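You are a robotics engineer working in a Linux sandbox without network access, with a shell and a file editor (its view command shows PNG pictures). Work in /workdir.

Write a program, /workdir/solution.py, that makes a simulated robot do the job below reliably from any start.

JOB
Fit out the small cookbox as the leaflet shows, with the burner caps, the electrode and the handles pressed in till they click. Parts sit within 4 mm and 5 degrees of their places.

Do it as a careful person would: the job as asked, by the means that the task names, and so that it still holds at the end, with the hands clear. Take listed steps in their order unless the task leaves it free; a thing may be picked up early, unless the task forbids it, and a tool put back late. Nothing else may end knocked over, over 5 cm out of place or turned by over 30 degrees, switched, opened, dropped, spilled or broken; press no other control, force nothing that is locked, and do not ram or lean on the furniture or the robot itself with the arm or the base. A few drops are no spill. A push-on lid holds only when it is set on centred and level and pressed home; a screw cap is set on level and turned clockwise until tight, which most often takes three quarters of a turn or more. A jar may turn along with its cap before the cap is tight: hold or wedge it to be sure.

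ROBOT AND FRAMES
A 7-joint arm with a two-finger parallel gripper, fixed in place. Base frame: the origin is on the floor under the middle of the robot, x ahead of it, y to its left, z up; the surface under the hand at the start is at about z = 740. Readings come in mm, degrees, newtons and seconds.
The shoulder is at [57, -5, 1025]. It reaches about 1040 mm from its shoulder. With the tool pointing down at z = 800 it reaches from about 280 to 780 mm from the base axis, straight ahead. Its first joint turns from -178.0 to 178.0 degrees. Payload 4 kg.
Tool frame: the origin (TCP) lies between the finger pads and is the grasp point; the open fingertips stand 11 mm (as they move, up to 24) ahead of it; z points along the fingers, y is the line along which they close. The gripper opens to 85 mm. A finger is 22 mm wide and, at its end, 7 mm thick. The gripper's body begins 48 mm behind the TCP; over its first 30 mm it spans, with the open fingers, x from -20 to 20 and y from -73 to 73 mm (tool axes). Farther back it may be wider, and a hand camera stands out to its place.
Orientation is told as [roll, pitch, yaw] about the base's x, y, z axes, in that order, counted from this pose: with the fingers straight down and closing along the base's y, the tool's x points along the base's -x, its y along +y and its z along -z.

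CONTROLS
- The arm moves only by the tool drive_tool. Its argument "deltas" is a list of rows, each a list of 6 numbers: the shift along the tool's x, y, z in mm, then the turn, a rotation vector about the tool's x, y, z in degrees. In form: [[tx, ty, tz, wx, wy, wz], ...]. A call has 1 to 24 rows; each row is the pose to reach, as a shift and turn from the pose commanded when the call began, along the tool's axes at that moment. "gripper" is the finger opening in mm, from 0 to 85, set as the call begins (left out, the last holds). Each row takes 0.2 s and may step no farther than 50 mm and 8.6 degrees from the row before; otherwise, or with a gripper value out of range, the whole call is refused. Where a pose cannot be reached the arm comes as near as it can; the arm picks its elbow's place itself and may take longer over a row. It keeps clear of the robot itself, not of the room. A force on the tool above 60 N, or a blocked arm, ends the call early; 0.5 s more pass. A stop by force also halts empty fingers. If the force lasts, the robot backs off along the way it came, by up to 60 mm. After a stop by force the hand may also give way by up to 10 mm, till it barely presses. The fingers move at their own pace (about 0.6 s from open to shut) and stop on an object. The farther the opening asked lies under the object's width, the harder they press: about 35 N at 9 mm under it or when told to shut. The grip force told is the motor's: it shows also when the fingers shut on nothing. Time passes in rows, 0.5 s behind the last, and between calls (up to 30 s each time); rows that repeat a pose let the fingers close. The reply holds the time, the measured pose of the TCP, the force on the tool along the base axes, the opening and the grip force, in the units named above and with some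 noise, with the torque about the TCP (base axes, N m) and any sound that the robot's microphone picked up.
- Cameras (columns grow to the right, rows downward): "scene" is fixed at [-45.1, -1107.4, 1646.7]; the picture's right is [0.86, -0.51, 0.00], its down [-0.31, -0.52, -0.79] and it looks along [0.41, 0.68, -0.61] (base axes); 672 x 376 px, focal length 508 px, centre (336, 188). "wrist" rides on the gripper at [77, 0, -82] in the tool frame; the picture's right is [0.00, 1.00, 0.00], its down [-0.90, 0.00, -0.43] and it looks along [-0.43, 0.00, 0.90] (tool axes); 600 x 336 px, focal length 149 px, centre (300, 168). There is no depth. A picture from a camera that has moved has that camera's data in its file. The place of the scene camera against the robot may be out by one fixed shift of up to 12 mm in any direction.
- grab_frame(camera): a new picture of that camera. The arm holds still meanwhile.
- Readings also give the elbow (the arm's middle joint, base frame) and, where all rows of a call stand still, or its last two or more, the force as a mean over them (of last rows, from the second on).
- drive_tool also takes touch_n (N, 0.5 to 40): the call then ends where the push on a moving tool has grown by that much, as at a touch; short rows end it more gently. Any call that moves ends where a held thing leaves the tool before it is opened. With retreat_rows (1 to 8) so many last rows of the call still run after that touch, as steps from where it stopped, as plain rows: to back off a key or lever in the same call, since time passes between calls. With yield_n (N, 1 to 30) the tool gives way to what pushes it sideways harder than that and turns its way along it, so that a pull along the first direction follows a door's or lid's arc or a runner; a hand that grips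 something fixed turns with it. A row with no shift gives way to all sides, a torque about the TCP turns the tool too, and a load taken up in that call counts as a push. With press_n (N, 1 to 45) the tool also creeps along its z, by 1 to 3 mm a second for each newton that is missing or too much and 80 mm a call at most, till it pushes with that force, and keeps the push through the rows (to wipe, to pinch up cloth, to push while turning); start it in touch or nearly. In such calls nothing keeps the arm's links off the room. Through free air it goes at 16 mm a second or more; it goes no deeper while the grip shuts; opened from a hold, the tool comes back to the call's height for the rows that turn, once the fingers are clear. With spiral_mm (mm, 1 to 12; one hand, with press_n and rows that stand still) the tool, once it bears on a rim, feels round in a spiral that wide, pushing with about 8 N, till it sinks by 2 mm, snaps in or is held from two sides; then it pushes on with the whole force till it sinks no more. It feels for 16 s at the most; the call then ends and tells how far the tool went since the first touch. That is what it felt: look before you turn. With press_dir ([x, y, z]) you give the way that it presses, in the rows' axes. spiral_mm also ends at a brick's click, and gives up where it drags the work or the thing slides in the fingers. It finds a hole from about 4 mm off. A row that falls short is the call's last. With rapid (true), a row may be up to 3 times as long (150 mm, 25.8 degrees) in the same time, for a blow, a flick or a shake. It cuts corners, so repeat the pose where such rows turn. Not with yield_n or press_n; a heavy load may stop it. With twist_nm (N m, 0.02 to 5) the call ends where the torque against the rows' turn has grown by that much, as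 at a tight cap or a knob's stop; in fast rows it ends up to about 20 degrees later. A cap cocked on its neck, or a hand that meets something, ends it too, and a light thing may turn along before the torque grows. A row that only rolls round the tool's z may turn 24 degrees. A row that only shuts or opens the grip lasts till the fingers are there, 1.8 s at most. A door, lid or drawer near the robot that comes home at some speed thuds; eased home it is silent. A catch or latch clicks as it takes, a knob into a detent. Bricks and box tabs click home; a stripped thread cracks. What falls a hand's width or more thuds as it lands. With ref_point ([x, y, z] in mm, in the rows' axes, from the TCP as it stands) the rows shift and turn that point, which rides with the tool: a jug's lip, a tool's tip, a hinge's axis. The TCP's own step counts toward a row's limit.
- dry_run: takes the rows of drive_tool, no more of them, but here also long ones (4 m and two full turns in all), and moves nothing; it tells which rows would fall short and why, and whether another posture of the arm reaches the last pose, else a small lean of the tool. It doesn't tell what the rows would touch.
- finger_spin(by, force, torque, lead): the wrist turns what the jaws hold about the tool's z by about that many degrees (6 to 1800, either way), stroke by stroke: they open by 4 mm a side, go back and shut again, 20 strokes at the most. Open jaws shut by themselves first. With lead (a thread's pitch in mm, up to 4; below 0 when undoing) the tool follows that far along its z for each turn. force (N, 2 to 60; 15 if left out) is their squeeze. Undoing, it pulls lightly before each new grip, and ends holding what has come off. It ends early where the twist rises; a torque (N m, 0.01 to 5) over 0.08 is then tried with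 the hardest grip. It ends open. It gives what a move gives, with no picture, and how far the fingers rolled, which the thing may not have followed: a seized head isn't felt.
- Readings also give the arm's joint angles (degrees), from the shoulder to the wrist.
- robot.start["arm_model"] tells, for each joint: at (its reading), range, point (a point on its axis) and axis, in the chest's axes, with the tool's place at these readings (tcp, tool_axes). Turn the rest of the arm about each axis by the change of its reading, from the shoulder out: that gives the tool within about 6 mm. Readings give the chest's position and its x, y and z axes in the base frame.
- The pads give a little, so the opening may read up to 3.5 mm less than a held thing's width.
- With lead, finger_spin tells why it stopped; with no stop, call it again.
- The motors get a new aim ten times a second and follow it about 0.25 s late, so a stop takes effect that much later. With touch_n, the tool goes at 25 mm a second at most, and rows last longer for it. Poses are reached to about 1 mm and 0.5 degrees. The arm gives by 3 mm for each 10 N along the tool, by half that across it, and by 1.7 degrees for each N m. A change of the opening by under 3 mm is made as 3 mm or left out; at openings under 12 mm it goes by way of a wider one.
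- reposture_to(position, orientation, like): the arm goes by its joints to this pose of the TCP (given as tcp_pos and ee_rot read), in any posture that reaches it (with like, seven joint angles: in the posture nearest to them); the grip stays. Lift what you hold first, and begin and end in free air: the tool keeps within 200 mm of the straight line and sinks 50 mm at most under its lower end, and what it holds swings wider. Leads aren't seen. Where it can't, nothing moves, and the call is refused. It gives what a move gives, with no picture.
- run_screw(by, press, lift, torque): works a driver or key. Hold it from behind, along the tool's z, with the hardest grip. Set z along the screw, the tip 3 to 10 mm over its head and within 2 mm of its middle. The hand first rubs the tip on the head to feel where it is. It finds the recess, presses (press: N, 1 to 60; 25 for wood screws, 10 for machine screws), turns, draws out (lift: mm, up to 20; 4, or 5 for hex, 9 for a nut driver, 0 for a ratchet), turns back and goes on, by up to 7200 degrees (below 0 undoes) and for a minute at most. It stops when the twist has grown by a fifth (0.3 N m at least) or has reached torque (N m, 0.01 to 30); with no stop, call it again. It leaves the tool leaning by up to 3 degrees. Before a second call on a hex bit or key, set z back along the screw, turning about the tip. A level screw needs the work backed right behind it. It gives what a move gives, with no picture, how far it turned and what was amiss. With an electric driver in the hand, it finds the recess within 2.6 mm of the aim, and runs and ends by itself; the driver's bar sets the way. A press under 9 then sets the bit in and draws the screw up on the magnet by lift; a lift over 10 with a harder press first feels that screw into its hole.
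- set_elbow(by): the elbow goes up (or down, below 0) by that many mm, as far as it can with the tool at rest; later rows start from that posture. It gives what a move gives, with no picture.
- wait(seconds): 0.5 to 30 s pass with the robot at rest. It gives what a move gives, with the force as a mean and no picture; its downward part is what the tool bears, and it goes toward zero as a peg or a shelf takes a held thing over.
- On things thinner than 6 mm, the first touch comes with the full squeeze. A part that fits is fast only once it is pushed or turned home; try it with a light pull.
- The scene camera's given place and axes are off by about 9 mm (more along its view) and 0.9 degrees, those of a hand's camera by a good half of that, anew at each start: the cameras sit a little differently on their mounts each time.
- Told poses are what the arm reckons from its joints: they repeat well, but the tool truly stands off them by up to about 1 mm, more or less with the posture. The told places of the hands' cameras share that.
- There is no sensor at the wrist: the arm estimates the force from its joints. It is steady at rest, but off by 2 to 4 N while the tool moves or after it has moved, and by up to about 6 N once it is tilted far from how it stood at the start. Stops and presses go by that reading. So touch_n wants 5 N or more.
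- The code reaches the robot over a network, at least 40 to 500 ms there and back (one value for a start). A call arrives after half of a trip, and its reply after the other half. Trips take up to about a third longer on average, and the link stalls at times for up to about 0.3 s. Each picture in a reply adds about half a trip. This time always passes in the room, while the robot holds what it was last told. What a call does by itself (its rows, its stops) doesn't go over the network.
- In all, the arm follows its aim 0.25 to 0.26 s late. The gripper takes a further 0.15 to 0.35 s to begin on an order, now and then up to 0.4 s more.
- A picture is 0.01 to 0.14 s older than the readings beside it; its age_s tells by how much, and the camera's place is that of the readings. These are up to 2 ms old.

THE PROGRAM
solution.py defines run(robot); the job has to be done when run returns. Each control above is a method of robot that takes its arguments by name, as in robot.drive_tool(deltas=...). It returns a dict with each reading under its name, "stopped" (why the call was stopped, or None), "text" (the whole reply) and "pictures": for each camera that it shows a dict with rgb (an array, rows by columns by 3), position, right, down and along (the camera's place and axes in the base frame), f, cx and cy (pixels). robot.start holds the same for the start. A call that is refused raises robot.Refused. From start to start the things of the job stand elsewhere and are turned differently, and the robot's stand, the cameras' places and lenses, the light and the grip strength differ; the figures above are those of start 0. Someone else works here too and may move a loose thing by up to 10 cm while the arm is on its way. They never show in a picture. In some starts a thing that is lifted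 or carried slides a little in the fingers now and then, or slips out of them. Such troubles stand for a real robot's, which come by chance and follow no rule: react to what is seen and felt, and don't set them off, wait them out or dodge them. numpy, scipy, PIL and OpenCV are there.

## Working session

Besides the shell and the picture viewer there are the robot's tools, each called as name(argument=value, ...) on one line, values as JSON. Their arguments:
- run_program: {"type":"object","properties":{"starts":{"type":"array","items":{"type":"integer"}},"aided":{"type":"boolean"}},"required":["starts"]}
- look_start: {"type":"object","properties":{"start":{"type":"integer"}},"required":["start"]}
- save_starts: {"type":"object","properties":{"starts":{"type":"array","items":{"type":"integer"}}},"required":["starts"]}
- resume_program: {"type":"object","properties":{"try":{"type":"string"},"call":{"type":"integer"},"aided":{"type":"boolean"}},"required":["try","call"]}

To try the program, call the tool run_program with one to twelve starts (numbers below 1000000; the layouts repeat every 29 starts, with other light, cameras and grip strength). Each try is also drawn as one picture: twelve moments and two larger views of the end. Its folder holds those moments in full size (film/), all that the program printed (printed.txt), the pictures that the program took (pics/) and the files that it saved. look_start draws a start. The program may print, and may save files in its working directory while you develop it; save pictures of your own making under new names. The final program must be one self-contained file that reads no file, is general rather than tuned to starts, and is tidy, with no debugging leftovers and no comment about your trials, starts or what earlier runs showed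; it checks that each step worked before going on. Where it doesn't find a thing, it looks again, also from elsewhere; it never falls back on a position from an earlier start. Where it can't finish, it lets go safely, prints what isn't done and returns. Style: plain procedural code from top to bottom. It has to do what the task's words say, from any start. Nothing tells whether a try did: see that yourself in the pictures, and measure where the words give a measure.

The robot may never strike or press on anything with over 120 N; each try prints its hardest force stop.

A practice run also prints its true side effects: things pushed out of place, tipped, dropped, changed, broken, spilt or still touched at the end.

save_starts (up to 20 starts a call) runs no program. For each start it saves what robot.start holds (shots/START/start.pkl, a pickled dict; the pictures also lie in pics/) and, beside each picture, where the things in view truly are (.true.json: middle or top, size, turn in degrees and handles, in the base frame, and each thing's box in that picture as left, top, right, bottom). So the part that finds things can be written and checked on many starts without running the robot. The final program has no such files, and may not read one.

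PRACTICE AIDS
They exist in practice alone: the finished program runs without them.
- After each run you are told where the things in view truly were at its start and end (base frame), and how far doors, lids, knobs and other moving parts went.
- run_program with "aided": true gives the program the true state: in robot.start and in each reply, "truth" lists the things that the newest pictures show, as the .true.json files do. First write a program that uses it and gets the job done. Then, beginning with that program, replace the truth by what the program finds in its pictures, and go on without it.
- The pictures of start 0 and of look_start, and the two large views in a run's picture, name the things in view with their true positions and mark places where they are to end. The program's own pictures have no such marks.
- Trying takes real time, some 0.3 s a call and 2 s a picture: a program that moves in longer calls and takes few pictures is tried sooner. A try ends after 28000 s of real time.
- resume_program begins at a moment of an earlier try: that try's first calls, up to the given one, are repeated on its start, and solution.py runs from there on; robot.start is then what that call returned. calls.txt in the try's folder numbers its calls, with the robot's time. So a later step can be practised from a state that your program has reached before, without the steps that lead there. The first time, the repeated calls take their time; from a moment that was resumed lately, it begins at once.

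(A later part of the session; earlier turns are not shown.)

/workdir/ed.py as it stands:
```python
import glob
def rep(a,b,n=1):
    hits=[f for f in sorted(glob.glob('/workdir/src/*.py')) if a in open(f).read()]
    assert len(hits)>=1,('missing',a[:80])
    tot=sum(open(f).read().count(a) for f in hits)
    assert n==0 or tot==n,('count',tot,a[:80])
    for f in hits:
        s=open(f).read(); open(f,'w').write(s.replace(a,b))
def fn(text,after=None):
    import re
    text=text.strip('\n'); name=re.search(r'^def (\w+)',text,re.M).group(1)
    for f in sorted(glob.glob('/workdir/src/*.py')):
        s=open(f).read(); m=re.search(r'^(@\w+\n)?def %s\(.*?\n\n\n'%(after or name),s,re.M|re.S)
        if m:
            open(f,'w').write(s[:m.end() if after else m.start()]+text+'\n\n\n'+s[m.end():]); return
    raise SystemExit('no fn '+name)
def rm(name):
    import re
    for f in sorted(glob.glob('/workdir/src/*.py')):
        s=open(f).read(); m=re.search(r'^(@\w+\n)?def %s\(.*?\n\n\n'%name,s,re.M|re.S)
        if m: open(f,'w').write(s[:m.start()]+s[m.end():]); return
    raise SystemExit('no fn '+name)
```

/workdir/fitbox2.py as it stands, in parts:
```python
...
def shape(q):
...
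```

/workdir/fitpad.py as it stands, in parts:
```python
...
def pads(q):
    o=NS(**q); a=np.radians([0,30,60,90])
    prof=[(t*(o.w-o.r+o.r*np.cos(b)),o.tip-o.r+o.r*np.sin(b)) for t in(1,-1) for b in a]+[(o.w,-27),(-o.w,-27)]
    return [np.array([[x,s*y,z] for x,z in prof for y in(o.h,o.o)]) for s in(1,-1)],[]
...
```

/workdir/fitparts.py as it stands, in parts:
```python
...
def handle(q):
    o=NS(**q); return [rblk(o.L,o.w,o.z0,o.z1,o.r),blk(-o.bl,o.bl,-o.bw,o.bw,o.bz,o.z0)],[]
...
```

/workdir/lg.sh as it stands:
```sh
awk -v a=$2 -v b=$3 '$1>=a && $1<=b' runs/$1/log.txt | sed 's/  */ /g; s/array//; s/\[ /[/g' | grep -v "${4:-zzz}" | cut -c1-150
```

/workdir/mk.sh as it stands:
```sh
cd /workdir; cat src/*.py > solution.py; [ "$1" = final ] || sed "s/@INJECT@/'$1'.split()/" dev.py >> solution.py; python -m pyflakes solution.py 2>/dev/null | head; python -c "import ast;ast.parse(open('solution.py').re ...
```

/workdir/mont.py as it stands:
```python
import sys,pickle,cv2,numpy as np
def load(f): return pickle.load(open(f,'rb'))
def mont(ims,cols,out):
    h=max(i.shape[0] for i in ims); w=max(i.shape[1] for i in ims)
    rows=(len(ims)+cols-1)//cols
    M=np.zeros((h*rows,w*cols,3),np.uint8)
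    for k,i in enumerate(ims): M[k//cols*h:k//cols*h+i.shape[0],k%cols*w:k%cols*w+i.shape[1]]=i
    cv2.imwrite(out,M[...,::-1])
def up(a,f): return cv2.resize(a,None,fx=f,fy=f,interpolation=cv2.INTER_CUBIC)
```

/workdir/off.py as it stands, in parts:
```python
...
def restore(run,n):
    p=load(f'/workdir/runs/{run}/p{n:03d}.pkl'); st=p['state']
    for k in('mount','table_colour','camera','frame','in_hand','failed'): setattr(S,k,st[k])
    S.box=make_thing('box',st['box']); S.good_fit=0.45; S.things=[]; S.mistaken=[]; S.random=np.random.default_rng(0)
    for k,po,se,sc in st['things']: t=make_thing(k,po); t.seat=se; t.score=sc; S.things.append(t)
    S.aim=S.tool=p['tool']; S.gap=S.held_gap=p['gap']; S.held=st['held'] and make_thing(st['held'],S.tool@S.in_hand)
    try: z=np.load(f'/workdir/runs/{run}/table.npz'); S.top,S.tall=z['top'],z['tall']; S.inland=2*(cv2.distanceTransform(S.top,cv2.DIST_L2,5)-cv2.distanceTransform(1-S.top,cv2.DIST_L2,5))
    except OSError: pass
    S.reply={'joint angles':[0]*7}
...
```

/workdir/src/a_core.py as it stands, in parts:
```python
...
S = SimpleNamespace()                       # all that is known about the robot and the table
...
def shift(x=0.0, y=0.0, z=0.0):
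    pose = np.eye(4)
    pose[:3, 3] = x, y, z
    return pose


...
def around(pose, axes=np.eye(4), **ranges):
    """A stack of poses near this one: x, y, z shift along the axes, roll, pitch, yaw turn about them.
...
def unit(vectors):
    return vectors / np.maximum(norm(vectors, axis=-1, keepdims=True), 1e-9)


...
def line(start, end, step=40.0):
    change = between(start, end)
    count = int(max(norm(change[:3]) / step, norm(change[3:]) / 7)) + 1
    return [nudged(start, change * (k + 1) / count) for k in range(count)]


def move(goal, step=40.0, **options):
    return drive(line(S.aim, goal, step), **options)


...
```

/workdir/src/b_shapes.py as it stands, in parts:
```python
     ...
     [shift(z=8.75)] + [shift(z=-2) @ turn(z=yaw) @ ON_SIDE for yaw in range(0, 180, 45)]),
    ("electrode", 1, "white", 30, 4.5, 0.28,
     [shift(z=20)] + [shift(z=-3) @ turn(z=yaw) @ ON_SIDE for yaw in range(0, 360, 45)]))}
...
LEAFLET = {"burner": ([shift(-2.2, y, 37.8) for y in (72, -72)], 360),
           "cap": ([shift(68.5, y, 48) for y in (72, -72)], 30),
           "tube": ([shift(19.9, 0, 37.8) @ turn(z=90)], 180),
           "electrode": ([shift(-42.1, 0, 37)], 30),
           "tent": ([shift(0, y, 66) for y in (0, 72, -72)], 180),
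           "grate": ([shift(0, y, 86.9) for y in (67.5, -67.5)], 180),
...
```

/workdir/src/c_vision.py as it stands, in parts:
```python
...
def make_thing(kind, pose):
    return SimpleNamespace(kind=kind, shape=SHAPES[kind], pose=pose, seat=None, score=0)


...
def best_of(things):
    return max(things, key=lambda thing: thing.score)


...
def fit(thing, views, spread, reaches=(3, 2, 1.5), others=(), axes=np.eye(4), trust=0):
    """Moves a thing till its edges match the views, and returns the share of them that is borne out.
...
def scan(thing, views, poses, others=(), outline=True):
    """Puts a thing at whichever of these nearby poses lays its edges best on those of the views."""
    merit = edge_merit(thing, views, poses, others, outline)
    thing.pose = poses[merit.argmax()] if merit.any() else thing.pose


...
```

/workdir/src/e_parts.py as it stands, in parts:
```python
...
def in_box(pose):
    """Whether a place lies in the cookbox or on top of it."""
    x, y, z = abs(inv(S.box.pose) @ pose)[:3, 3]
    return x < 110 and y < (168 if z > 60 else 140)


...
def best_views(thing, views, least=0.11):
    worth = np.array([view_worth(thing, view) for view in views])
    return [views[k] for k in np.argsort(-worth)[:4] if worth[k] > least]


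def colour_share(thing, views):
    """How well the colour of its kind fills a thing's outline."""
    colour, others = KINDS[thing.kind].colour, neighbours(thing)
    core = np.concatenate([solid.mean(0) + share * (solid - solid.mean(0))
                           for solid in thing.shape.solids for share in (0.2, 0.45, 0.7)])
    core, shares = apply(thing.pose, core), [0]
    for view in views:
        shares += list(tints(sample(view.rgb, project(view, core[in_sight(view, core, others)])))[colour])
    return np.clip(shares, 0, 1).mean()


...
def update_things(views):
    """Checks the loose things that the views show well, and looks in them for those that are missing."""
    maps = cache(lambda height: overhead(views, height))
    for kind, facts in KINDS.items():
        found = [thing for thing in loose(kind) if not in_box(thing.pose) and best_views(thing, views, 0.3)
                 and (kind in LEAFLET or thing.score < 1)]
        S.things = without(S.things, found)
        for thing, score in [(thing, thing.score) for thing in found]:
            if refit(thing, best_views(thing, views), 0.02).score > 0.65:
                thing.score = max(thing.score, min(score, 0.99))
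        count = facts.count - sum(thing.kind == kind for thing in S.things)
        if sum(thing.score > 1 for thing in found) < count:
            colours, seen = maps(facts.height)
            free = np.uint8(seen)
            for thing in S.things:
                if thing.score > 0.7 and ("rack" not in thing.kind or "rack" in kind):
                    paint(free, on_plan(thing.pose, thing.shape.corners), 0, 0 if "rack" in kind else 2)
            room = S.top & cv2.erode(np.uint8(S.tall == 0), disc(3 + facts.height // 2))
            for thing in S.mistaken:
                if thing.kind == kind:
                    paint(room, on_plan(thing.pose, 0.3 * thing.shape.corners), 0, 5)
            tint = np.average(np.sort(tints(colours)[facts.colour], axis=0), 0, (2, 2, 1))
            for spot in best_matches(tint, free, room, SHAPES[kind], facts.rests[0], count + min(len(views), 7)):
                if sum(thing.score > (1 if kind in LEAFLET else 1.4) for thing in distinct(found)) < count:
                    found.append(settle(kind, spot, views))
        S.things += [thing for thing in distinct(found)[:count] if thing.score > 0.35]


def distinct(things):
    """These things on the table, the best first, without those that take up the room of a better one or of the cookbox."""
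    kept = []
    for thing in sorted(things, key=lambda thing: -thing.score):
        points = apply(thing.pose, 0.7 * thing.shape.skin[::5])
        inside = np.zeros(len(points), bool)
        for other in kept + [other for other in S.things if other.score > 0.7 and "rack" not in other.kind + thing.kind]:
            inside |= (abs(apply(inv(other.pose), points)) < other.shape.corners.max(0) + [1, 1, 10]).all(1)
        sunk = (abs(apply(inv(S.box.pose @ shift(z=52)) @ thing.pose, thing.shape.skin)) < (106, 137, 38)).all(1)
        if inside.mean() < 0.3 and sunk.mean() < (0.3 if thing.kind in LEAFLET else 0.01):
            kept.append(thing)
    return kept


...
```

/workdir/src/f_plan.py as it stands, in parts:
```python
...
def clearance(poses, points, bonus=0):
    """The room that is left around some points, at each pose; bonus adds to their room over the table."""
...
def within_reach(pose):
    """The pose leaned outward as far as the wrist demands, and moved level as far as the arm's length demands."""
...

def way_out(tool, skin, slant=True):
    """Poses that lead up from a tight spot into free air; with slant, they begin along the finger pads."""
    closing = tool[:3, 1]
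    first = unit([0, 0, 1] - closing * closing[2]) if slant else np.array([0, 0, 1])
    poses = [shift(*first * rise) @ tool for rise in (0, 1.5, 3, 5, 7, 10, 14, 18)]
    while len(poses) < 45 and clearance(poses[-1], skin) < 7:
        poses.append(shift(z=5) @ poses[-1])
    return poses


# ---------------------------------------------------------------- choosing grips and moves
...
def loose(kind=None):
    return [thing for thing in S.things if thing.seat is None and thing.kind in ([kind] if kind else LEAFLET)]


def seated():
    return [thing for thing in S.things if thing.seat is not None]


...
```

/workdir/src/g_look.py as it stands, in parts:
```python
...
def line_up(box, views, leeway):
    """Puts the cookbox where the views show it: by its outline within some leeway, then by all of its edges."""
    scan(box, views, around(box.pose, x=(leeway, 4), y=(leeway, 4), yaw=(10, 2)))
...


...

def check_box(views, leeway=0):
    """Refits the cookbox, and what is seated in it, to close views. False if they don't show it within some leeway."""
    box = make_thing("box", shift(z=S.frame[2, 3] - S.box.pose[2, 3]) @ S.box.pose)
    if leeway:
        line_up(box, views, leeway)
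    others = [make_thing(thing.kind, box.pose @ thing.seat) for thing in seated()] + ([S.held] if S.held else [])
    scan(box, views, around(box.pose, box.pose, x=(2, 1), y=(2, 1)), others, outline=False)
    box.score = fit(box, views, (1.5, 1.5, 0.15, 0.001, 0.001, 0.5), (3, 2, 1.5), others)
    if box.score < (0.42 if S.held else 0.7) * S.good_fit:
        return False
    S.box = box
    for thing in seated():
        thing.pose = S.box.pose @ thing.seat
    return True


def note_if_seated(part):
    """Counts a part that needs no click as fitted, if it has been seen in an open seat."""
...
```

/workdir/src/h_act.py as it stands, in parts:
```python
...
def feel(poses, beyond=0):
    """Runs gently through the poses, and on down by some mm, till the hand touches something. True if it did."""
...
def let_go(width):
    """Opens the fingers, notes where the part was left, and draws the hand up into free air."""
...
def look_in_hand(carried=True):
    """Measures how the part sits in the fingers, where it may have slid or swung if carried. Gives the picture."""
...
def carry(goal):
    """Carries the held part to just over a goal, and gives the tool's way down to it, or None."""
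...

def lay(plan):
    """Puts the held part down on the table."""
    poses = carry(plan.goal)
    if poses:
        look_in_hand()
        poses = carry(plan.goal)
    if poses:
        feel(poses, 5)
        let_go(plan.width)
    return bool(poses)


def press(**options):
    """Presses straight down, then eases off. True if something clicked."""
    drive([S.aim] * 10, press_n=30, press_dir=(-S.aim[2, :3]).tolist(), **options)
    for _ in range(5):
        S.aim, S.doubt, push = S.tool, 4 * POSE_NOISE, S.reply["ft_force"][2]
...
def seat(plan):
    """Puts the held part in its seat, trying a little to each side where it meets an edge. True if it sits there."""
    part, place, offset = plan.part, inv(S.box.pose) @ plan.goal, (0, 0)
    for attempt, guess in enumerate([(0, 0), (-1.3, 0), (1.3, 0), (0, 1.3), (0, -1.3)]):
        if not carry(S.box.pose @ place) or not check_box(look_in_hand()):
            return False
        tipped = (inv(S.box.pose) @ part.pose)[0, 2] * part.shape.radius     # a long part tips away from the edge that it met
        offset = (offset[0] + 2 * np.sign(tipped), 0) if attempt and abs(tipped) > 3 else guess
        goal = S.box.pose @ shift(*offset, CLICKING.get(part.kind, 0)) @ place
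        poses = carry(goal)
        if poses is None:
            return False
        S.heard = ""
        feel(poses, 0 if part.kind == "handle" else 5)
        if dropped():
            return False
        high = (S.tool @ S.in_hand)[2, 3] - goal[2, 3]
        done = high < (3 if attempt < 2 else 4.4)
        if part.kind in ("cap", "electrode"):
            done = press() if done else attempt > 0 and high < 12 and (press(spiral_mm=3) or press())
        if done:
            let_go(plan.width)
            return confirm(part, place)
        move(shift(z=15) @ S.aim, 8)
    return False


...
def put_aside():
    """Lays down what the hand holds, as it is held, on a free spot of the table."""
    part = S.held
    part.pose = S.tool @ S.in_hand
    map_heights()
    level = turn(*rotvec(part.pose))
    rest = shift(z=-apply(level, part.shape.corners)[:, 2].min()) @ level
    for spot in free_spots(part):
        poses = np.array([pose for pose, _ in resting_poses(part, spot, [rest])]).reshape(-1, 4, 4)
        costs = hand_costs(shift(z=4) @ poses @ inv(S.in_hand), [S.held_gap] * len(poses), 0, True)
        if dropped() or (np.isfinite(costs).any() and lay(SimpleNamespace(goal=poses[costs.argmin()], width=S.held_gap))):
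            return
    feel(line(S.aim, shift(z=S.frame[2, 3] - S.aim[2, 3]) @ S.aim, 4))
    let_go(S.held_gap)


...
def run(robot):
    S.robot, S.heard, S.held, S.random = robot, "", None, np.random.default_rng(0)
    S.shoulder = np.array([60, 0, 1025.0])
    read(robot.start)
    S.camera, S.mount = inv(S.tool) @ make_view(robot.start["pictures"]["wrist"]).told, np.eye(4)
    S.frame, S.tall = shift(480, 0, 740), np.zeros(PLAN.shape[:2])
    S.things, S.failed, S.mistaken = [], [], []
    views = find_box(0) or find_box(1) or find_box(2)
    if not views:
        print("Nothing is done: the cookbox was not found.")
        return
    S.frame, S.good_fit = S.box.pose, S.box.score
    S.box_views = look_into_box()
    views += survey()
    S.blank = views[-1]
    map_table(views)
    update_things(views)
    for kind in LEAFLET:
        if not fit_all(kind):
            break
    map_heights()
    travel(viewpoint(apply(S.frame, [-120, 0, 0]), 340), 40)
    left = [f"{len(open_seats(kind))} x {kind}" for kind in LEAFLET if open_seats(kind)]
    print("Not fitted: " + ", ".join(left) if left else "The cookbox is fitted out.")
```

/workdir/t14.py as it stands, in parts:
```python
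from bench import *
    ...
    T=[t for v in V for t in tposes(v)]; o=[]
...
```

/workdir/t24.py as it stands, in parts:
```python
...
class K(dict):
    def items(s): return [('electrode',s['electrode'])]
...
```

View /workdir/runs/022_start88/film.png

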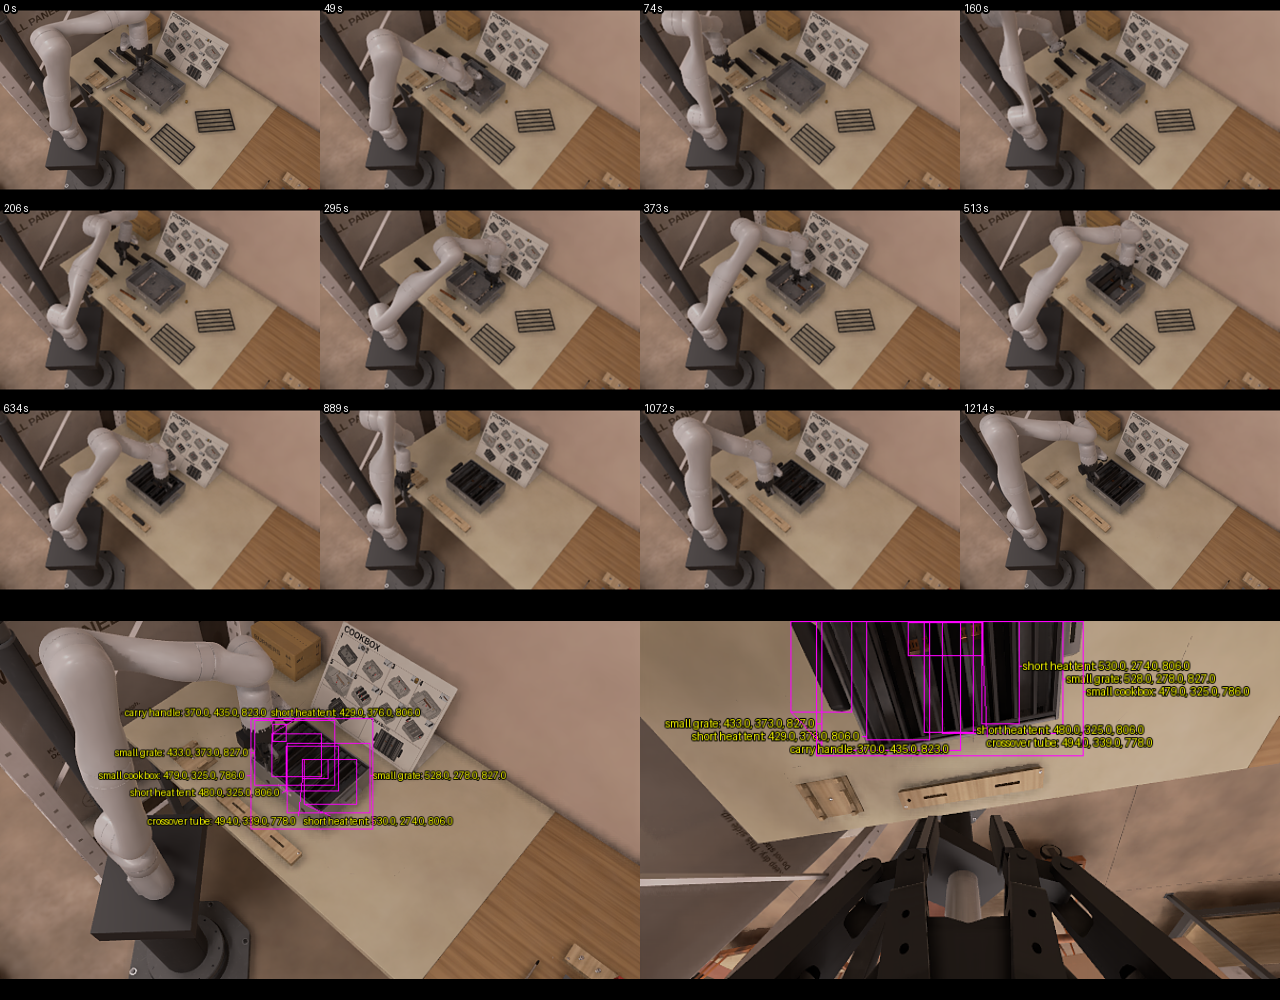

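```bash
cd /workdir && cat > e1.py <<'E'
from ed import *
fn('''
def way_out(tool, skin, slant=True):
    """Poses that lead up from a tight spot into free air; with slant, they begin along the finger pads."""
    closing = tool[:3, 1]
    first = unit([0, 0, 1] - closing * closing[2]) if slant else np.array([0, 0, 1])
    poses = [shift(*first * rise) @ tool for rise in (0, 1.5, 3, 5, 7, 10, 14)]
    higher = [shift(*first * 18 + [0, 0, rise]) @ tool for rise in range(0, 180, 5)]
    room = np.minimum(clearance(higher, skin), 7)
    return poses + higher[:room.argmax() + 1]
''')
fn('''
def lay(plan):
    """Puts the held part down on the table. True if it got there."""
    poses = carry(plan.goal)
    if poses:
        look_in_hand()
        poses = carry(plan.goal)
    if not poses:
        return False
    feel(poses, 5)
    if S.tool[2, 3] - poses[-1][2, 3] > 9:
        move(within_reach(shift(z=20) @ S.aim), 10)
        return False
    let_go(plan.width)
    return True
''')
rep('''    feel(line(S.aim, shift(z=S.frame[2, 3] - S.aim[2, 3]) @ S.aim, 4))
''','''    feel([within_reach(pose) for pose in line(S.aim, shift(z=S.frame[2, 3] - S.aim[2, 3]) @ S.aim, 4)])
''')
fn('''
def check_box(views, leeway=0):
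    """Refits the cookbox, and what is seated in it, to close views. False if they don't show it within some leeway."""
    unmoved, moved = (make_thing("box", shift(z=S.frame[2, 3] - pose[2, 3]) @ pose) for pose in (S.box_seen, S.box.pose))
    if leeway:
        line_up(moved, views, leeway)
    others = [make_thing(thing.kind, moved.pose @ thing.seat) for thing in seated()] + ([S.held] if S.held else [])
    scan(moved, views, around(moved.pose, moved.pose, x=(2, 1), y=(2, 1)), others, outline=False)
    for box in unmoved, moved:
        box.score = fit(box, views, (1.5, 1.5, 0.15, 0.001, 0.001, 0.5), (3, 2, 1.5), others)
    if max(unmoved.score, moved.score) < (0.42 if S.held else 0.68) * S.good_fit:
        return False
    S.box = best_of([unmoved, moved])
    for thing in seated():
        thing.pose = S.box.pose @ thing.seat
    return True
''')
rep('''    for view in views:
        view.box = S.box.pose
''','''    S.box_seen = S.box.pose
    for view in views:
        view.box = S.box.pose
''')
rep("    S.frame, S.good_fit = S.box.pose, S.box.score\n","    S.frame, S.box_seen, S.good_fit = S.box.pose, S.box.pose, S.box.score\n")
rep('''    part, place, offset = plan.part, inv(S.box.pose) @ plan.goal, (0, 0)
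    for attempt, guess in enumerate([(0, 0), (-1.3, 0), (1.3, 0), (0, 1.3), (0, -1.3)]):
''','''    part, place, offset, height = plan.part, inv(S.box.pose) @ plan.goal, (0, 0), 0
    sidesteps = [(0, 1), (0, -1), (0, 2), (0, -2)] if part.kind == "tent" else [(-1, 0), (1, 0), (0, 1), (0, -1)]
    for attempt, guess in enumerate(1.3 * np.array([(0, 0), *sidesteps])):
''')
rep('''        tipped = (inv(S.box.pose) @ part.pose)[0, 2] * part.shape.radius     # a long part tips away from the edge that it met
        offset = (offset[0] + 2 * np.sign(tipped), 0) if attempt and abs(tipped) > 3 else guess
''','''        tipped = (inv(S.box.pose) @ part.pose)[0, 2] * part.shape.radius     # a long part tips away from a wall that it met
        offset = (offset[0] + 2 * np.sign(tipped), 0) if abs(tipped) > max(3, 86 - height) else guess
''')
rep('''        high = (S.tool @ S.in_hand)[2, 3] - goal[2, 3]
        done = high < (3 if attempt < 2 else 4.4)
        if part.kind in ("cap", "electrode"):
            done = press() if done else attempt > 0 and high < 12 and (press(spiral_mm=3) or press())
''','''        height, short = (S.tool @ S.in_hand)[2, 3] - [S.box.pose[2, 3], goal[2, 3]]
        done = short < (3 if attempt < 2 else 4.4)
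        if part.kind in ("cap", "electrode"):
            done = press() if done else attempt > 0 and short < 12 and (press(spiral_mm=3) or press())
''')
fn('''
def rules_out(thing, kind):
    """Whether a thing is seen too well for one of some kind to be in its place; any dark edge may pass for a handle."""
    return thing.score > (0.45 if kind == "handle" else 0.7)
''',after='settle')
rep('''if thing.score > 0.7 and ("rack" not in thing.kind or "rack" in kind):''','''if rules_out(thing, kind) and ("rack" not in thing.kind or "rack" in kind):''')
rep('''        for other in kept + [other for other in S.things if other.score > 0.7 and "rack" not in other.kind + thing.kind]:
''','''        for other in kept + [other for other in S.things if rules_out(other, thing.kind) and "rack" not in other.kind + thing.kind
                             and other.score * other.shape.radius > 0.8 * thing.score * thing.shape.radius]:
''')
rep('''        found = [thing for thing in loose(kind) if not in_box(thing.pose) and best_views(thing, views, 0.3)
                 and (kind in LEAFLET or thing.score < 1)]
''','''        found = [thing for thing in loose(kind) if not in_box(thing.pose) and (kind in LEAFLET or thing.score < 1)
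                 and best_views(thing, views, 0.3) and len(best_views(thing, views)) > 1]
''')
rep('("electrode", 1, "white", 30, 4.5, 0.28,','("electrode", 1, "white", 30, 4.5, 0.24,')
E
python e1.py && rm e1.py && bash mk.sh ""; sed -i 's/S.good_fit=0.45;/& S.box_seen=S.box.pose;/' off.py; export OMP_NUM_THREADS=1 OPENBLAS_NUM_THREADS=1; (python t14.py 021 > /tmp/a.txt & python t14.py 022 >/tmp/b.txt; wait); cat /tmp/a.txt /tmp/b.txt
```

```text
1911 solution.py
021_start61 15 BAD burner 0.9 e2/-48 h[-223.    0.] 2.1 b[-192.  326.] 1.6 17s
021_start62 15 h[-223.    0.] 2.2 b[-191.  327.] 1.5 16s
021_start63 15 h[-223.    0.] 1.8 b[-193.  326.] 1.3 29s
021_start65 15 BAD burner 0.9 e2/-30 h[-223.    0.] 1.8 b[-193.  326.] 1.6 17s
021_start71 15 h[-223.    0.] 1.9 b[-193.  326.] 1.6 16s
021_start74 15 h[-223.    0.] 1.7 b[-193.  325.] 1.5 16s
021_start77 15 BAD handle 0.8 e8/0 h[-223.    0.] 2.3 b[-193.  326.] 1.8 20s
021_start78 15 h[-223.    0.] 0.9 b[-193.  326.] 1.0 41s
021_start83 15 h[-216.    1.] 1.1 b[-192.  326.] 1.3 40s
021_start85 15 h[-223.   -1.] 1.7 b[-194.  325.] 1.3 38s
021_start86 15 h[-223.    0.] 1.8 b[-192.  326.] 1.4 37s
021_start87 15 BAD burner 1.1 e3/-32 h[-223.   -0.] 1.7 b[-193.  326.] 1.5 19s
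022_start103 15 h[-223.    0.] 1.8 b[-193.  326.] 1.5 18s
022_start88 15 h[-223.    1.] 1.7 b[-193.  326.] 1.7 16s
022_start89 15 h[-223.    0.] 2.2 b[-193.  326.] 1.7 18s
022_start90 15 BAD burner 0.9 e1/-48 h[-223.   -0.] 2.2 b[-193.  326.] 1.9 17s
022_start91 15 h[-223.    1.] 2.2 b[-192.  327.] 1.2 31s
022_start92 15 BAD handle 1.0 e5/0 h[-224.    0.] 1.3 b[-191.  326.] 1.1 36s
022_start93 15 h[-223.    1.] 1.2 b[-192.  327.] 1.1 39s
022_start94 15 BAD burner 0.9 e3/-30 h[-223.    0.] 2.1 b[-193.  326.] 1.8 18s
022_start95 15 h[-223.   -0.] 1.9 b[-193.  326.] 1.8 17s
022_start96 15 h[-223.    0.] 2.1 b[-193.  326.] 1.7 25s
022_start97 15 h[-223.    0.] 1.8 b[-192.  327.] 1.3 44s
022_start98 15 h[-223.    0.] 2.4 b[-193.  326.] 1.7 22s
```

```bash
cd /workdir && bash lg.sh 022_start98 175 300 "check_box" | cut -c1-130; cat > t26.py <<'E'
import glob,pickle,sys,numpy as np
# last known true state of each seated part, against its seat
KN={'short burner':'burner','burner cap':'cap','crossover tube':'tube','spark electrode':'electrode','short heat tent':'tent','small grate':'grate','carry handle':'handle'}
SEAT={'burner':[(-2.3,y,778) for y in(72,-72)],'cap':[(68.5,y,788) for y in(72,-72)],'tube':[(20,0,778)],'electrode':[(-42,0,777)],'tent':[(0,y,806) for y in(0,72,-72)],'grate':[(0,y,827) for y in(67.5,-67.5)],'handle':[(0,y,823) for y in(155.2,-155.2)]}
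for run in sorted(r for a in sys.argv[1:] for r in glob.glob(f'runs/{a}*')):
    last={}; box=None
    for f in sorted(glob.glob(run+'/p[0-9]*.pkl')):
        T=pickle.load(open(f,'rb'))['truth']
        box=next((t for t in T if t['name']=='small cookbox'),box)
        if not box: continue
        a=np.radians(box['yaw']+90); R=np.array([[np.cos(a),np.sin(a),0],[-np.sin(a),np.cos(a),0],[0,0,1]])
        for t in T:
            k=KN.get(t['name'])
            if k:
                p=R@(np.array(t['centre'])-[*box['centre'][:2],0])
                for i,s in enumerate(SEAT[k]):
                    if np.linalg.norm(p-s)<15: last[k,i]=(round(float(np.linalg.norm(p-s)),1),t.get('tilt'),0 if k in('cap','electrode') else round(abs((t['yaw']-box['yaw']+45)%90-45)))
    print(run[5:],len(last),{k:v for k,v in last.items() if v[0]>2.2 or (v[1] or 0)>2 or v[2]>2})
E
python t26.py 020 021 022
```

```text
 175 c77 p33 note_if_seated True [-1.8 -72.3 37.6] yaw0 tilt0 
 175 c77 p33 confirm True burner s1.74 TRUE[-0.2 0.1 -0.3] y-0.0 t0 
 175 c77 p33 seat True 
 188 c83 p36 study burner [-165.4 327.7 18.2] yaw-90 tilt11 s1.44 TRUE[-0.9 0.4 0.3] y0.2 t1 views 3 
 188 c83 p36 >> seat burner cost 2.7 lean 11,0 grip [-10. 0. 16.9] to [-2.1 72.1 37.8] yaw0 tilt0
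 200 c87 p37 reach_for (([-0.1, -0.3, 0. ]), 's0.55', 'TRUE[-0.9 0.4 0.3] y0.2 t1') 
 204 c90 p38 look_in_hand [-0.4 -0.1 -0.2 -0. -0.1 -0. ] s0.46 TRUE[0.4 0.4 -0. ] y0.0 t1 
 206 c91 p38 pick (True, 17.6) 
 213 c94 p39 look_in_hand [0.1 0.1 0.9 -0. -1. 0.1] s0.62 TRUE[-0.4 -0.6 -0.1] y-0.1 t10 
 220 c97 p39 feel (True, 'left 0.1', ([-2.5, 71.8, 37.9])) 
 234 c107 p43 note_if_seated True [-2.5 71.7 38.4] yaw0 tilt0 
 234 c107 p43 confirm True burner s1.44 TRUE[-1.1 0.1 0.8] y-0.0 t10 
 234 c107 p43 seat True 
 249 c113 p46 study cap [-163.9 -190.2 8.9] yaw-72 tilt0 s2.33 TRUE[-0.3 0.3 -0.4] t0 views 3 
 249 c113 p46 >> seat cap cost 0.3 lean 0,0 grip [0. 0. 19.] to [68.5 72.1 47.9] yaw30 tilt0
 259 c116 p47 reach_for (([0. , -0.2, -0. ]), 's0.85', 'TRUE[-0.3 0.3 -0.4] t0') 
 264 c119 p48 look_in_hand [-0.1 -0. 0. -0. 0. -0. ] s0.75 TRUE[0.5 0.8 -0.6] t0 
 266 c120 p48 pick (True, 15.6) 
 273 c123 p49 look_in_hand [-0. 0. 0.2 0. 0. -0. ] s0.90 TRUE[-1. 0.1 -0.9] t0 
 280 c126 p49 feel (True, 'left -1.3', ([69.2, 72.2, 49.7])) 
 280 c127 p49 ! heard: snap F [-9.4, -0.5, 30.4] gap 15.6 
 286 c130 p49 press (True, ([70.7, 72.2, 44.7]), [2.1, -0.6, 3.9]) 
020_start59 13 {}
020_start69 13 {}
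020_start70 13 {}
020_start72 12 {}
020_start73 13 {}
020_start75 13 {}
020_start76 13 {}
020_start79 13 {}
020_start80 13 {}
020_start81 13 {}
020_start82 13 {}
020_start84 13 {}
021_start61 13 {}
021_start62 13 {}
021_start63 13 {}
021_start65 13 {}
021_start71 13 {}
021_start74 13 {}
021_start77 13 {}
021_start78 13 {}
021_start83 13 {}
021_start85 13 {}
021_start86 13 {}
021_start87 13 {}
022_start103 13 {}
022_start88 12 {}
022_start89 13 {}
022_start90 13 {}
022_start91 13 {}
022_start92 13 {}
022_start93 13 {}
022_start94 13 {}
022_start95 13 {}
022_start96 13 {}
022_start97 13 {}
022_start98 13 {}
```

run_program(starts=[88,92,99,100,101,102,104,105,106,107,108,109], aided=true)

```text
start 88: the program ran to its end; ended at 835 s after 515 calls; force stops 0; side effects: none; picture: runs/023_start88/film.png
truly, at the start (base frame, mm): short burner middle [226.0, 376.0, 750.0], turned 123.0 degrees; small grate middle [562.0, -24.0, 745.0], turned 45.0 degrees; short burner middle [235.0, 596.0, 750.0], turned -136.0 degrees; small grate middle [807.0, 106.0, 745.0], turned 93.0 degrees; short heat tent middle [159.0, 510.0, 752.0], turned 42.0 degrees; short heat tent middle [475.0, 550.0, 752.0], turned 49.0 degrees; short heat tent middle [303.0, 601.0, 752.0], turned 46.0 degrees; crossover tube middle [311.0, 295.0, 747.0], turned 143.0 degrees; burner cap middle [340.0, 481.0, 749.0], turned -159.0 degrees; burner cap middle [659.0, 233.0, 749.0], turned -72.0 degrees; carry handle middle [70.0, 347.0, 750.0], turned 46.0 degrees; carry handle middle [379.0, 110.0, 763.0], turned 45.0 degrees; spark electrode middle [422.0, 189.0, 760.0], turned -163.0 degrees; small cookbox middle [479.0, 325.0, 786.0], turned -45.0 degrees
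truly, at the end (base frame, mm): small grate middle [432.0, 373.0, 827.0], turned 135.0 degrees; small grate middle [527.0, 278.0, 827.0], turned 135.0 degrees; short heat tent middle [480.0, 325.0, 806.0], turned -45.0 degrees; short heat tent middle [531.0, 275.0, 806.0], turned -45.0 degrees; short heat tent middle [427.0, 377.0, 806.0], turned -45.0 degrees; crossover tube middle [494.0, 340.0, 778.0], turned -45.0 degrees; carry handle middle [589.0, 216.0, 823.0], turned -46.0 degrees; carry handle middle [370.0, 435.0, 823.0], turned 135.0 degrees; small cookbox middle [479.0, 325.0, 786.0], turned -45.0 degrees
The cookbox is fitted out.

start 92: the program ran to its end; ended at 1027 s after 620 calls; force stops 0; side effects: none; picture: runs/023_start92/film.png
truly, at the start (base frame, mm): short burner middle [499.0, 269.0, 759.0], turned 180.0 degrees; small grate middle [535.0, -386.0, 745.0], turned 4.0 degrees; short burner middle [553.0, 269.0, 759.0], turned 180.0 degrees; small grate middle [786.0, -441.0, 745.0], turned 93.0 degrees; short heat tent middle [619.0, 273.0, 752.0], turned 6.0 degrees; short heat tent middle [715.0, 275.0, 752.0], turned -14.0 degrees; short heat tent middle [848.0, 261.0, 752.0], turned -171.0 degrees; crossover tube middle [571.0, -122.0, 747.0], turned 96.0 degrees; burner cap middle [634.0, 135.0, 749.0], turned 78.0 degrees; burner cap middle [700.0, -295.0, 749.0], turned -113.0 degrees; carry handle middle [476.0, 131.0, 750.0], turned -79.0 degrees; carry handle middle [496.0, -140.0, 763.0], turned 0.0 degrees; spark electrode middle [462.0, 197.0, 760.0], turned 135.0 degrees; small cookbox middle [719.0, -59.0, 786.0], turned -90.0 degrees
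truly, at the end (base frame, mm): small grate middle [719.0, 7.0, 827.0], turned 90.0 degrees; small grate middle [720.0, -127.0, 827.0], turned 90.0 degrees; short heat tent middle [719.0, 13.0, 806.0], turned -90.0 degrees; short heat tent middle [719.0, -59.0, 806.0], turned -90.0 degrees; short heat tent middle [719.0, -131.0, 806.0], turned -90.0 degrees; crossover tube middle [738.0, -60.0, 778.0], turned -90.0 degrees; carry handle middle [719.0, -214.0, 823.0], turned -90.0 degrees; carry handle middle [719.0, 96.0, 823.0], turned 90.0 degrees; small cookbox middle [719.0, -59.0, 786.0], turned -90.0 degrees
The cookbox is fitted out.

start 99: the program ran to its end; ended at 1074 s after 622 calls; force stops 0; side effects: none; picture: runs/023_start99/film.png
truly, at the start (base frame, mm): short burner middle [399.0, 219.0, 759.0], turned 180.0 degrees; small grate middle [475.0, -484.0, 745.0], turned -6.0 degrees; short burner middle [453.0, 219.0, 759.0], turned 180.0 degrees; small grate middle [697.0, -451.0, 745.0], turned 179.0 degrees; short heat tent middle [519.0, 264.0, 752.0], turned 5.0 degrees; short heat tent middle [617.0, 217.0, 752.0], turned 17.0 degrees; short heat tent middle [739.0, 304.0, 752.0], turned -7.0 degrees; crossover tube middle [460.0, -197.0, 747.0], turned -94.0 degrees; burner cap middle [476.0, 27.0, 749.0], turned -7.0 degrees; burner cap middle [475.0, -48.0, 749.0], turned -66.0 degrees; carry handle middle [396.0, -31.0, 763.0], turned 0.0 degrees; carry handle middle [419.0, -307.0, 757.0], turned -101.0 degrees; spark electrode middle [440.0, 81.0, 760.0], turned 179.0 degrees; small cookbox middle [619.0, -109.0, 786.0], turned -90.0 degrees
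truly, at the end (base frame, mm): small grate middle [620.0, -41.0, 827.0], turned 90.0 degrees; small grate middle [620.0, -176.0, 827.0], turned -90.0 degrees; short heat tent middle [619.0, -108.0, 806.0], turned -90.0 degrees; short heat tent middle [620.0, -36.0, 806.0], turned -90.0 degrees; short heat tent middle [619.0, -180.0, 806.0], turned -90.0 degrees; crossover tube middle [640.0, -109.0, 778.0], turned -90.0 degrees; carry handle middle [619.0, -264.0, 823.0], turned 90.0 degrees; carry handle middle [619.0, 46.0, 823.0], turned -90.0 degrees; small cookbox middle [619.0, -109.0, 786.0], turned -90.0 degrees
The cookbox is fitted out.

start 100: the program ran to its end; ended at 1022 s after 591 calls; force stops 0; side effects: none; picture: runs/023_start100/film.png
truly, at the start (base frame, mm): short burner middle [472.0, -92.0, 759.0], turned 135.0 degrees; small grate middle [55.0, -581.0, 745.0], turned -45.0 degrees; short burner middle [510.0, -130.0, 759.0], turned 135.0 degrees; small grate middle [222.0, -775.0, 745.0], turned 111.0 degrees; short heat tent middle [560.0, -183.0, 752.0], turned -55.0 degrees; short heat tent middle [662.0, -252.0, 752.0], turned -45.0 degrees; short heat tent middle [737.0, -320.0, 752.0], turned -28.0 degrees; crossover tube middle [367.0, -305.0, 747.0], turned -127.0 degrees; burner cap middle [294.0, -319.0, 749.0], turned -140.0 degrees; burner cap middle [7.0, -493.0, 749.0], turned 115.0 degrees; carry handle middle [293.0, -267.0, 763.0], turned -45.0 degrees; carry handle middle [216.0, -440.0, 750.0], turned 83.0 degrees; spark electrode middle [155.0, -479.0, 760.0], turned 26.0 degrees
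truly, at the end (base frame, mm): short burner middle [445.0, -426.0, 778.0], turned -135.0 degrees; small grate middle [444.0, -432.0, 827.0], turned 45.0 degrees; short burner middle [344.0, -529.0, 778.0], turned -135.0 degrees; small grate middle [348.0, -527.0, 827.0], turned -135.0 degrees; short heat tent middle [397.0, -480.0, 806.0], turned -135.0 degrees; short heat tent middle [447.0, -428.0, 806.0], turned -135.0 degrees; short heat tent middle [345.0, -530.0, 806.0], turned -135.0 degrees; crossover tube middle [411.0, -493.0, 778.0], turned -135.0 degrees; carry handle middle [287.0, -589.0, 823.0], turned 45.0 degrees; carry handle middle [506.0, -370.0, 823.0], turned -135.0 degrees; small cookbox middle [396.0, -479.0, 786.0], turned -135.0 degrees
The cookbox is fitted out.

start 101: the program ran to its end; ended at 806 s after 492 calls; force stops 0; side effects: none; picture: runs/023_start101/film.png
truly, at the start (base frame, mm): short burner middle [298.0, 323.0, 759.0], turned 1.0 degrees; small grate middle [351.0, -285.0, 745.0], turned 7.0 degrees; short burner middle [353.0, 369.0, 759.0], turned 180.0 degrees; small grate middle [521.0, -290.0, 745.0], turned 2.0 degrees; short heat tent middle [441.0, 465.0, 752.0], turned 6.0 degrees; short heat tent middle [526.0, 383.0, 752.0], turned 1.0 degrees; short heat tent middle [653.0, 456.0, 752.0], turned -166.0 degrees; crossover tube middle [368.0, 127.0, 747.0], turned -109.0 degrees; burner cap middle [364.0, -7.0, 749.0], turned 130.0 degrees; burner cap middle [428.0, 294.0, 749.0], turned -33.0 degrees; carry handle middle [253.0, 114.0, 757.0], turned 175.0 degrees; carry handle middle [296.0, -40.0, 763.0], turned 0.0 degrees; small cookbox middle [519.0, 41.0, 786.0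], turned -90.0 degrees
truly, at the end (base frame, mm): small grate middle [520.0, -27.0, 827.0], turned 90.0 degrees; small grate middle [520.0, 108.0, 827.0], turned 90.0 degrees; short heat tent middle [519.0, -31.0, 806.0], turned -90.0 degrees; short heat tent middle [519.0, 41.0, 806.0], turned -90.0 degrees; short heat tent middle [519.0, 112.0, 806.0], turned -90.0 degrees; crossover tube middle [539.0, 41.0, 778.0], turned -90.0 degrees; carry handle middle [519.0, -114.0, 823.0], turned 90.0 degrees; carry handle middle [519.0, 196.0, 823.0], turned 90.0 degrees; small cookbox middle [519.0, 41.0, 786.0], turned -90.0 degrees; cookbox leaflet middle [764.0, 63.0, 873.0], turned -84.0 degrees
The cookbox is fitted out.

start 102: the program ran to its end; ended at 836 s after 475 calls; force stops 0; side effects: none; picture: runs/023_start102/film.png
truly, at the start (base frame, mm): short burner middle [92.0, 401.0, 759.0], turned -135.0 degrees; small grate middle [681.0, -113.0, 745.0], turned 39.0 degrees; short burner middle [49.0, 535.0, 752.0], turned 49.0 degrees; small grate middle [816.0, 156.0, 745.0], turned 43.0 degrees; short heat tent middle [205.0, 499.0, 752.0], turned 44.0 degrees; short heat tent middle [375.0, 647.0, 752.0], turned 135.0 degrees; crossover tube middle [213.0, 338.0, 747.0], turned -162.0 degrees; burner cap middle [331.0, 266.0, 749.0], turned -24.0 degrees; burner cap middle [599.0, 67.0, 749.0], turned 131.0 degrees; carry handle middle [258.0, 179.0, 757.0], turned -139.0 degrees; carry handle middle [357.0, 210.0, 759.0], turned 112.0 degrees; spark electrode middle [411.0, 157.0, 760.0], turned -161.0 degrees
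truly, at the end (base frame, mm): short burner middle [427.0, 374.0, 778.0], turned -45.0 degrees; small grate middle [432.0, 373.0, 827.0], turned 135.0 degrees; small grate middle [528.0, 278.0, 827.0], turned -45.0 degrees; short heat tent middle [428.0, 377.0, 806.0], turned -45.0 degrees; short heat tent middle [531.0, 274.0, 806.0], turned -45.0 degrees; short heat tent middle [479.0, 325.0, 806.0], turned 135.0 degrees; crossover tube middle [494.0, 340.0, 778.0], turned 135.0 degrees; carry handle middle [589.0, 216.0, 823.0], turned 135.0 degrees; carry handle middle [370.0, 435.0, 823.0], turned 135.0 degrees; small cookbox middle [479.0, 325.0, 786.0], turned -45.0 degrees
The cookbox is fitted out.

start 104: the program ran to its end; ended at 776 s after 492 calls; force stops 0; side effects: none; picture: runs/023_start104/film.png
truly, at the start (base frame, mm): short burner middle [472.0, -92.0, 759.0], turned 135.0 degrees; small grate middle [39.0, -594.0, 745.0], turned -41.0 degrees; short burner middle [510.0, -130.0, 759.0], turned 135.0 degrees; small grate middle [189.0, -795.0, 745.0], turned -140.0 degrees; short heat tent middle [652.0, -198.0, 752.0], turned -46.0 degrees; short heat tent middle [579.0, -346.0, 752.0], turned 50.0 degrees; short heat tent middle [770.0, -291.0, 752.0], turned 163.0 degrees; crossover tube middle [308.0, -328.0, 747.0], turned -135.0 degrees; burner cap middle [213.0, -619.0, 749.0], turned -26.0 degrees; burner cap middle [384.0, -301.0, 749.0], turned 149.0 degrees; carry handle middle [293.0, -267.0, 763.0], turned -45.0 degrees; carry handle middle [448.0, -230.0, 757.0], turned -143.0 degrees; spark electrode middle [351.0, -150.0, 760.0], turned 91.0 degrees; small cookbox middle [396.0, -479.0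, 786.0], turned -135.0 degrees
truly, at the end (base frame, mm): small grate middle [443.0, -432.0, 827.0], turned 45.0 degrees; small grate middle [348.0, -528.0, 827.0], turned -135.0 degrees; short heat tent middle [447.0, -428.0, 806.0], turned -135.0 degrees; short heat tent middle [396.0, -479.0, 806.0], turned 45.0 degrees; short heat tent middle [346.0, -531.0, 806.0], turned -135.0 degrees; crossover tube middle [410.0, -494.0, 778.0], turned -135.0 degrees; carry handle middle [287.0, -589.0, 823.0], turned 45.0 degrees; carry handle middle [506.0, -370.0, 823.0], turned -135.0 degrees; small cookbox middle [396.0, -479.0, 786.0], turned -135.0 degrees
The cookbox is fitted out.

start 105: the program ran to its end; ended at 890 s after 556 calls; force stops 0; side effects: none; picture: runs/023_start105/film.png
truly, at the start (base frame, mm): short burner middle [578.0, 14.0, 759.0], turned 135.0 degrees; small grate middle [170.0, -477.0, 745.0], turned 130.0 degrees; short burner middle [616.0, -24.0, 759.0], turned 135.0 degrees; small grate middle [343.0, -647.0, 745.0], turned 129.0 degrees; short heat tent middle [662.0, -110.0, 752.0], turned 132.0 degrees; short heat tent middle [751.0, -124.0, 752.0], turned -47.0 degrees; short heat tent middle [874.0, -224.0, 752.0], turned 4.0 degrees; burner cap middle [498.0, -81.0, 749.0], turned 49.0 degrees; burner cap middle [313.0, -335.0, 749.0], turned -41.0 degrees; carry handle middle [399.0, -161.0, 763.0], turned -45.0 degrees; carry handle middle [287.0, -273.0, 763.0], turned -45.0 degrees; spark electrode middle [536.0, 38.0, 760.0], turned 90.0 degrees; small cookbox middle [502.0, -373.0, 786.0], turned -135.0 degrees
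truly, at the end (base frame, mm): short burner middle [450.0, -422.0, 778.0], turned -135.0 degrees; small grate middle [455.0, -421.0, 827.0], turned -135.0 degrees; short burner middle [552.0, -320.0, 778.0], turned -135.0 degrees; small grate middle [550.0, -326.0, 827.0], turned -135.0 degrees; short heat tent middle [452.0, -424.0, 806.0], turned 45.0 degrees; short heat tent middle [503.0, -373.0, 806.0], turned -135.0 degrees; short heat tent middle [554.0, -322.0, 806.0], turned 45.0 degrees; crossover tube middle [517.0, -387.0, 778.0], turned -135.0 degrees; carry handle middle [393.0, -483.0, 823.0], turned -135.0 degrees; carry handle middle [612.0, -263.0, 823.0], turned 45.0 degrees; small cookbox middle [502.0, -373.0, 786.0], turned -135.0 degrees
The cookbox is fitted out.

start 106: the program ran to its end; ended at 981 s after 520 calls; force stops 0; side effects: none; picture: runs/023_start106/film.png
truly, at the start (base frame, mm): short burner middle [22.0, 472.0, 759.0], turned -135.0 degrees; small grate middle [560.0, 16.0, 745.0], turned 21.0 degrees; short burner middle [60.0, 510.0, 759.0], turned -135.0 degrees; small grate middle [773.0, 264.0, 745.0], turned 153.0 degrees; short heat tent middle [132.0, 555.0, 752.0], turned 36.0 degrees; short heat tent middle [166.0, 640.0, 752.0], turned 41.0 degrees; short heat tent middle [296.0, 725.0, 752.0], turned -96.0 degrees; crossover tube middle [109.0, 400.0, 747.0], turned -126.0 degrees; burner cap middle [197.0, 395.0, 749.0], turned 105.0 degrees; burner cap middle [370.0, 224.0, 749.0], turned -43.0 degrees; carry handle middle [196.0, 293.0, 763.0], turned 45.0 degrees; carry handle middle [245.0, 172.0, 750.0], turned -132.0 degrees; spark electrode middle [317.0, 277.0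, 760.0], turned -140.0 degrees; small cookbox middle [409.0, 396.0, 786.0], turned -45.0 degrees
truly, at the end (base frame, mm): small grate middle [457.0, 349.0, 827.0], turned 135.0 degrees; short burner middle [356.0, 445.0, 778.0], turned -45.0 degrees; small grate middle [361.0, 444.0, 827.0], turned 135.0 degrees; short heat tent middle [408.0, 396.0, 806.0], turned -45.0 degrees; short heat tent middle [459.0, 345.0, 806.0], turned -45.0 degrees; short heat tent middle [358.0, 448.0, 806.0], turned -45.0 degrees; crossover tube middle [423.0, 410.0, 778.0], turned -45.0 degrees; carry handle middle [518.0, 286.0, 823.0], turned -45.0 degrees; carry handle middle [299.0, 506.0, 823.0], turned 135.0 degrees; small cookbox middle [409.0, 396.0, 786.0], turned -45.0 degrees
The cookbox is fitted out.

start 107: the program ran to its end; ended at 896 s after 522 calls; force stops 0; side effects: none; picture: runs/023_start107/film.png
truly, at the start (base frame, mm): short burner middle [399.0, 319.0, 759.0], turned 180.0 degrees; small grate middle [457.0, -309.0, 745.0], turned 172.0 degrees; short burner middle [453.0, 319.0, 759.0], turned 180.0 degrees; small grate middle [683.0, -338.0, 745.0], turned -83.0 degrees; short heat tent middle [521.0, 329.0, 752.0], turned 2.0 degrees; short heat tent middle [631.0, 331.0, 752.0], turned -20.0 degrees; short heat tent middle [822.0, 389.0, 752.0], turned -164.0 degrees; crossover tube middle [486.0, 71.0, 747.0], turned -89.0 degrees; burner cap middle [467.0, 194.0, 749.0], turned 55.0 degrees; burner cap middle [775.0, -189.0, 749.0], turned 23.0 degrees; carry handle middle [445.0, -153.0, 760.0], turned 78.0 degrees; carry handle middle [473.0, -48.0, 757.0], turned 167.0 degrees; spark electrode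 middle [429.0, 207.0, 760.0], turned -165.0 degrees; small cookbox middle [619.0, -9.0, 786.0], turned -90.0 degrees
truly, at the end (base frame, mm): small grate middle [619.0, 59.0, 827.0], turned -90.0 degrees; small grate middle [619.0, -76.0, 827.0], turned -90.0 degrees; short heat tent middle [619.0, 63.0, 806.0], turned -90.0 degrees; short heat tent middle [619.0, -8.0, 806.0], turned -90.0 degrees; short heat tent middle [619.0, -80.0, 806.0], turned 90.0 degrees; crossover tube middle [639.0, -8.0, 778.0], turned 90.0 degrees; carry handle middle [619.0, -164.0, 823.0], turned 90.0 degrees; carry handle middle [619.0, 146.0, 823.0], turned -90.0 degrees; small cookbox middle [619.0, -9.0, 786.0], turned -90.0 degrees
The cookbox is fitted out.

start 108: the program ran to its end; ended at 861 s after 473 calls; force stops 0; side effects: none; picture: runs/023_start108/film.png
truly, at the start (base frame, mm): short burner middle [449.0, 319.0, 759.0], turned 180.0 degrees; small grate middle [502.0, -387.0, 745.0], turned 179.0 degrees; short burner middle [503.0, 319.0, 759.0], turned 180.0 degrees; small grate middle [716.0, -328.0, 745.0], turned 17.0 degrees; short heat tent middle [586.0, 338.0, 752.0], turned 1.0 degrees; short heat tent middle [667.0, 334.0, 752.0], turned 1.0 degrees; short heat tent middle [806.0, 242.0, 752.0], turned -96.0 degrees; crossover tube middle [516.0, -114.0, 747.0], turned -89.0 degrees; burner cap middle [514.0, 25.0, 749.0], turned 10.0 degrees; burner cap middle [418.0, -240.0, 749.0], turned 9.0 degrees; carry handle middle [446.0, 69.0, 763.0], turned 0.0 degrees; carry handle middle [446.0, -90.0, 763.0], turned 0.0 degrees; spark electrode middle [475.0, 176.0, 760.0], turned 175.0 degrees; small cookbox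 middle [669.0, -9.0, 786.0], turned -90.0 degrees
truly, at the end (base frame, mm): small grate middle [669.0, 58.0, 827.0], turned -90.0 degrees; small grate middle [670.0, -76.0, 827.0], turned 90.0 degrees; short heat tent middle [670.0, -8.0, 806.0], turned -90.0 degrees; short heat tent middle [670.0, 63.0, 806.0], turned -90.0 degrees; short heat tent middle [670.0, -81.0, 806.0], turned -90.0 degrees; crossover tube middle [690.0, -8.0, 778.0], turned -90.0 degrees; carry handle middle [669.0, -164.0, 823.0], turned -90.0 degrees; carry handle middle [669.0, 146.0, 823.0], turned 90.0 degrees; small cookbox middle [669.0, -9.0, 786.0], turned -90.0 degrees
The cookbox is fitted out.

start 109: the program ran to its end; ended at 940 s after 491 calls; force stops 0; side effects: none; picture: runs/023_start109/film.png
truly, at the start (base frame, mm): short burner middle [349.0, 369.0, 759.0], turned 180.0 degrees; small grate middle [440.0, -285.0, 745.0], turned -178.0 degrees; short burner middle [403.0, 369.0, 759.0], turned 180.0 degrees; small grate middle [646.0, -305.0, 745.0], turned -28.0 degrees; short heat tent middle [577.0, 375.0, 752.0], turned -28.0 degrees; short heat tent middle [403.0, 171.0, 752.0], turned 180.0 degrees; short heat tent middle [771.0, 405.0, 752.0], turned -7.0 degrees; burner cap middle [402.0, 30.0, 749.0], turned -48.0 degrees; burner cap middle [433.0, -144.0, 749.0], turned -28.0 degrees; carry handle middle [346.0, 119.0, 763.0], turned 0.0 degrees; carry handle middle [346.0, -40.0, 763.0], turned 0.0 degrees; spark electrode middle [403.0, -53.0, 760.0], turned 76.0 degrees; small cookbox middle [569.0, 41.0, 786.0], turned -90.0 degrees
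truly, at the end (base frame, mm): small grate middle [570.0, -26.0, 827.0], turned -90.0 degrees; small grate middle [569.0, 109.0, 827.0], turned -90.0 degrees; short heat tent middle [569.0, -31.0, 806.0], turned -90.0 degrees; short heat tent middle [569.0, 42.0, 806.0], turned 90.0 degrees; short heat tent middle [569.0, 113.0, 806.0], turned -90.0 degrees; crossover tube middle [590.0, 41.0, 778.0], turned -90.0 degrees; carry handle middle [569.0, -114.0, 823.0], turned -91.0 degrees; carry handle middle [569.0, 196.0, 823.0], turned 90.0 degrees; small cookbox middle [569.0, 41.0, 786.0], turned -90.0 degrees
The cookbox is fitted out.
```

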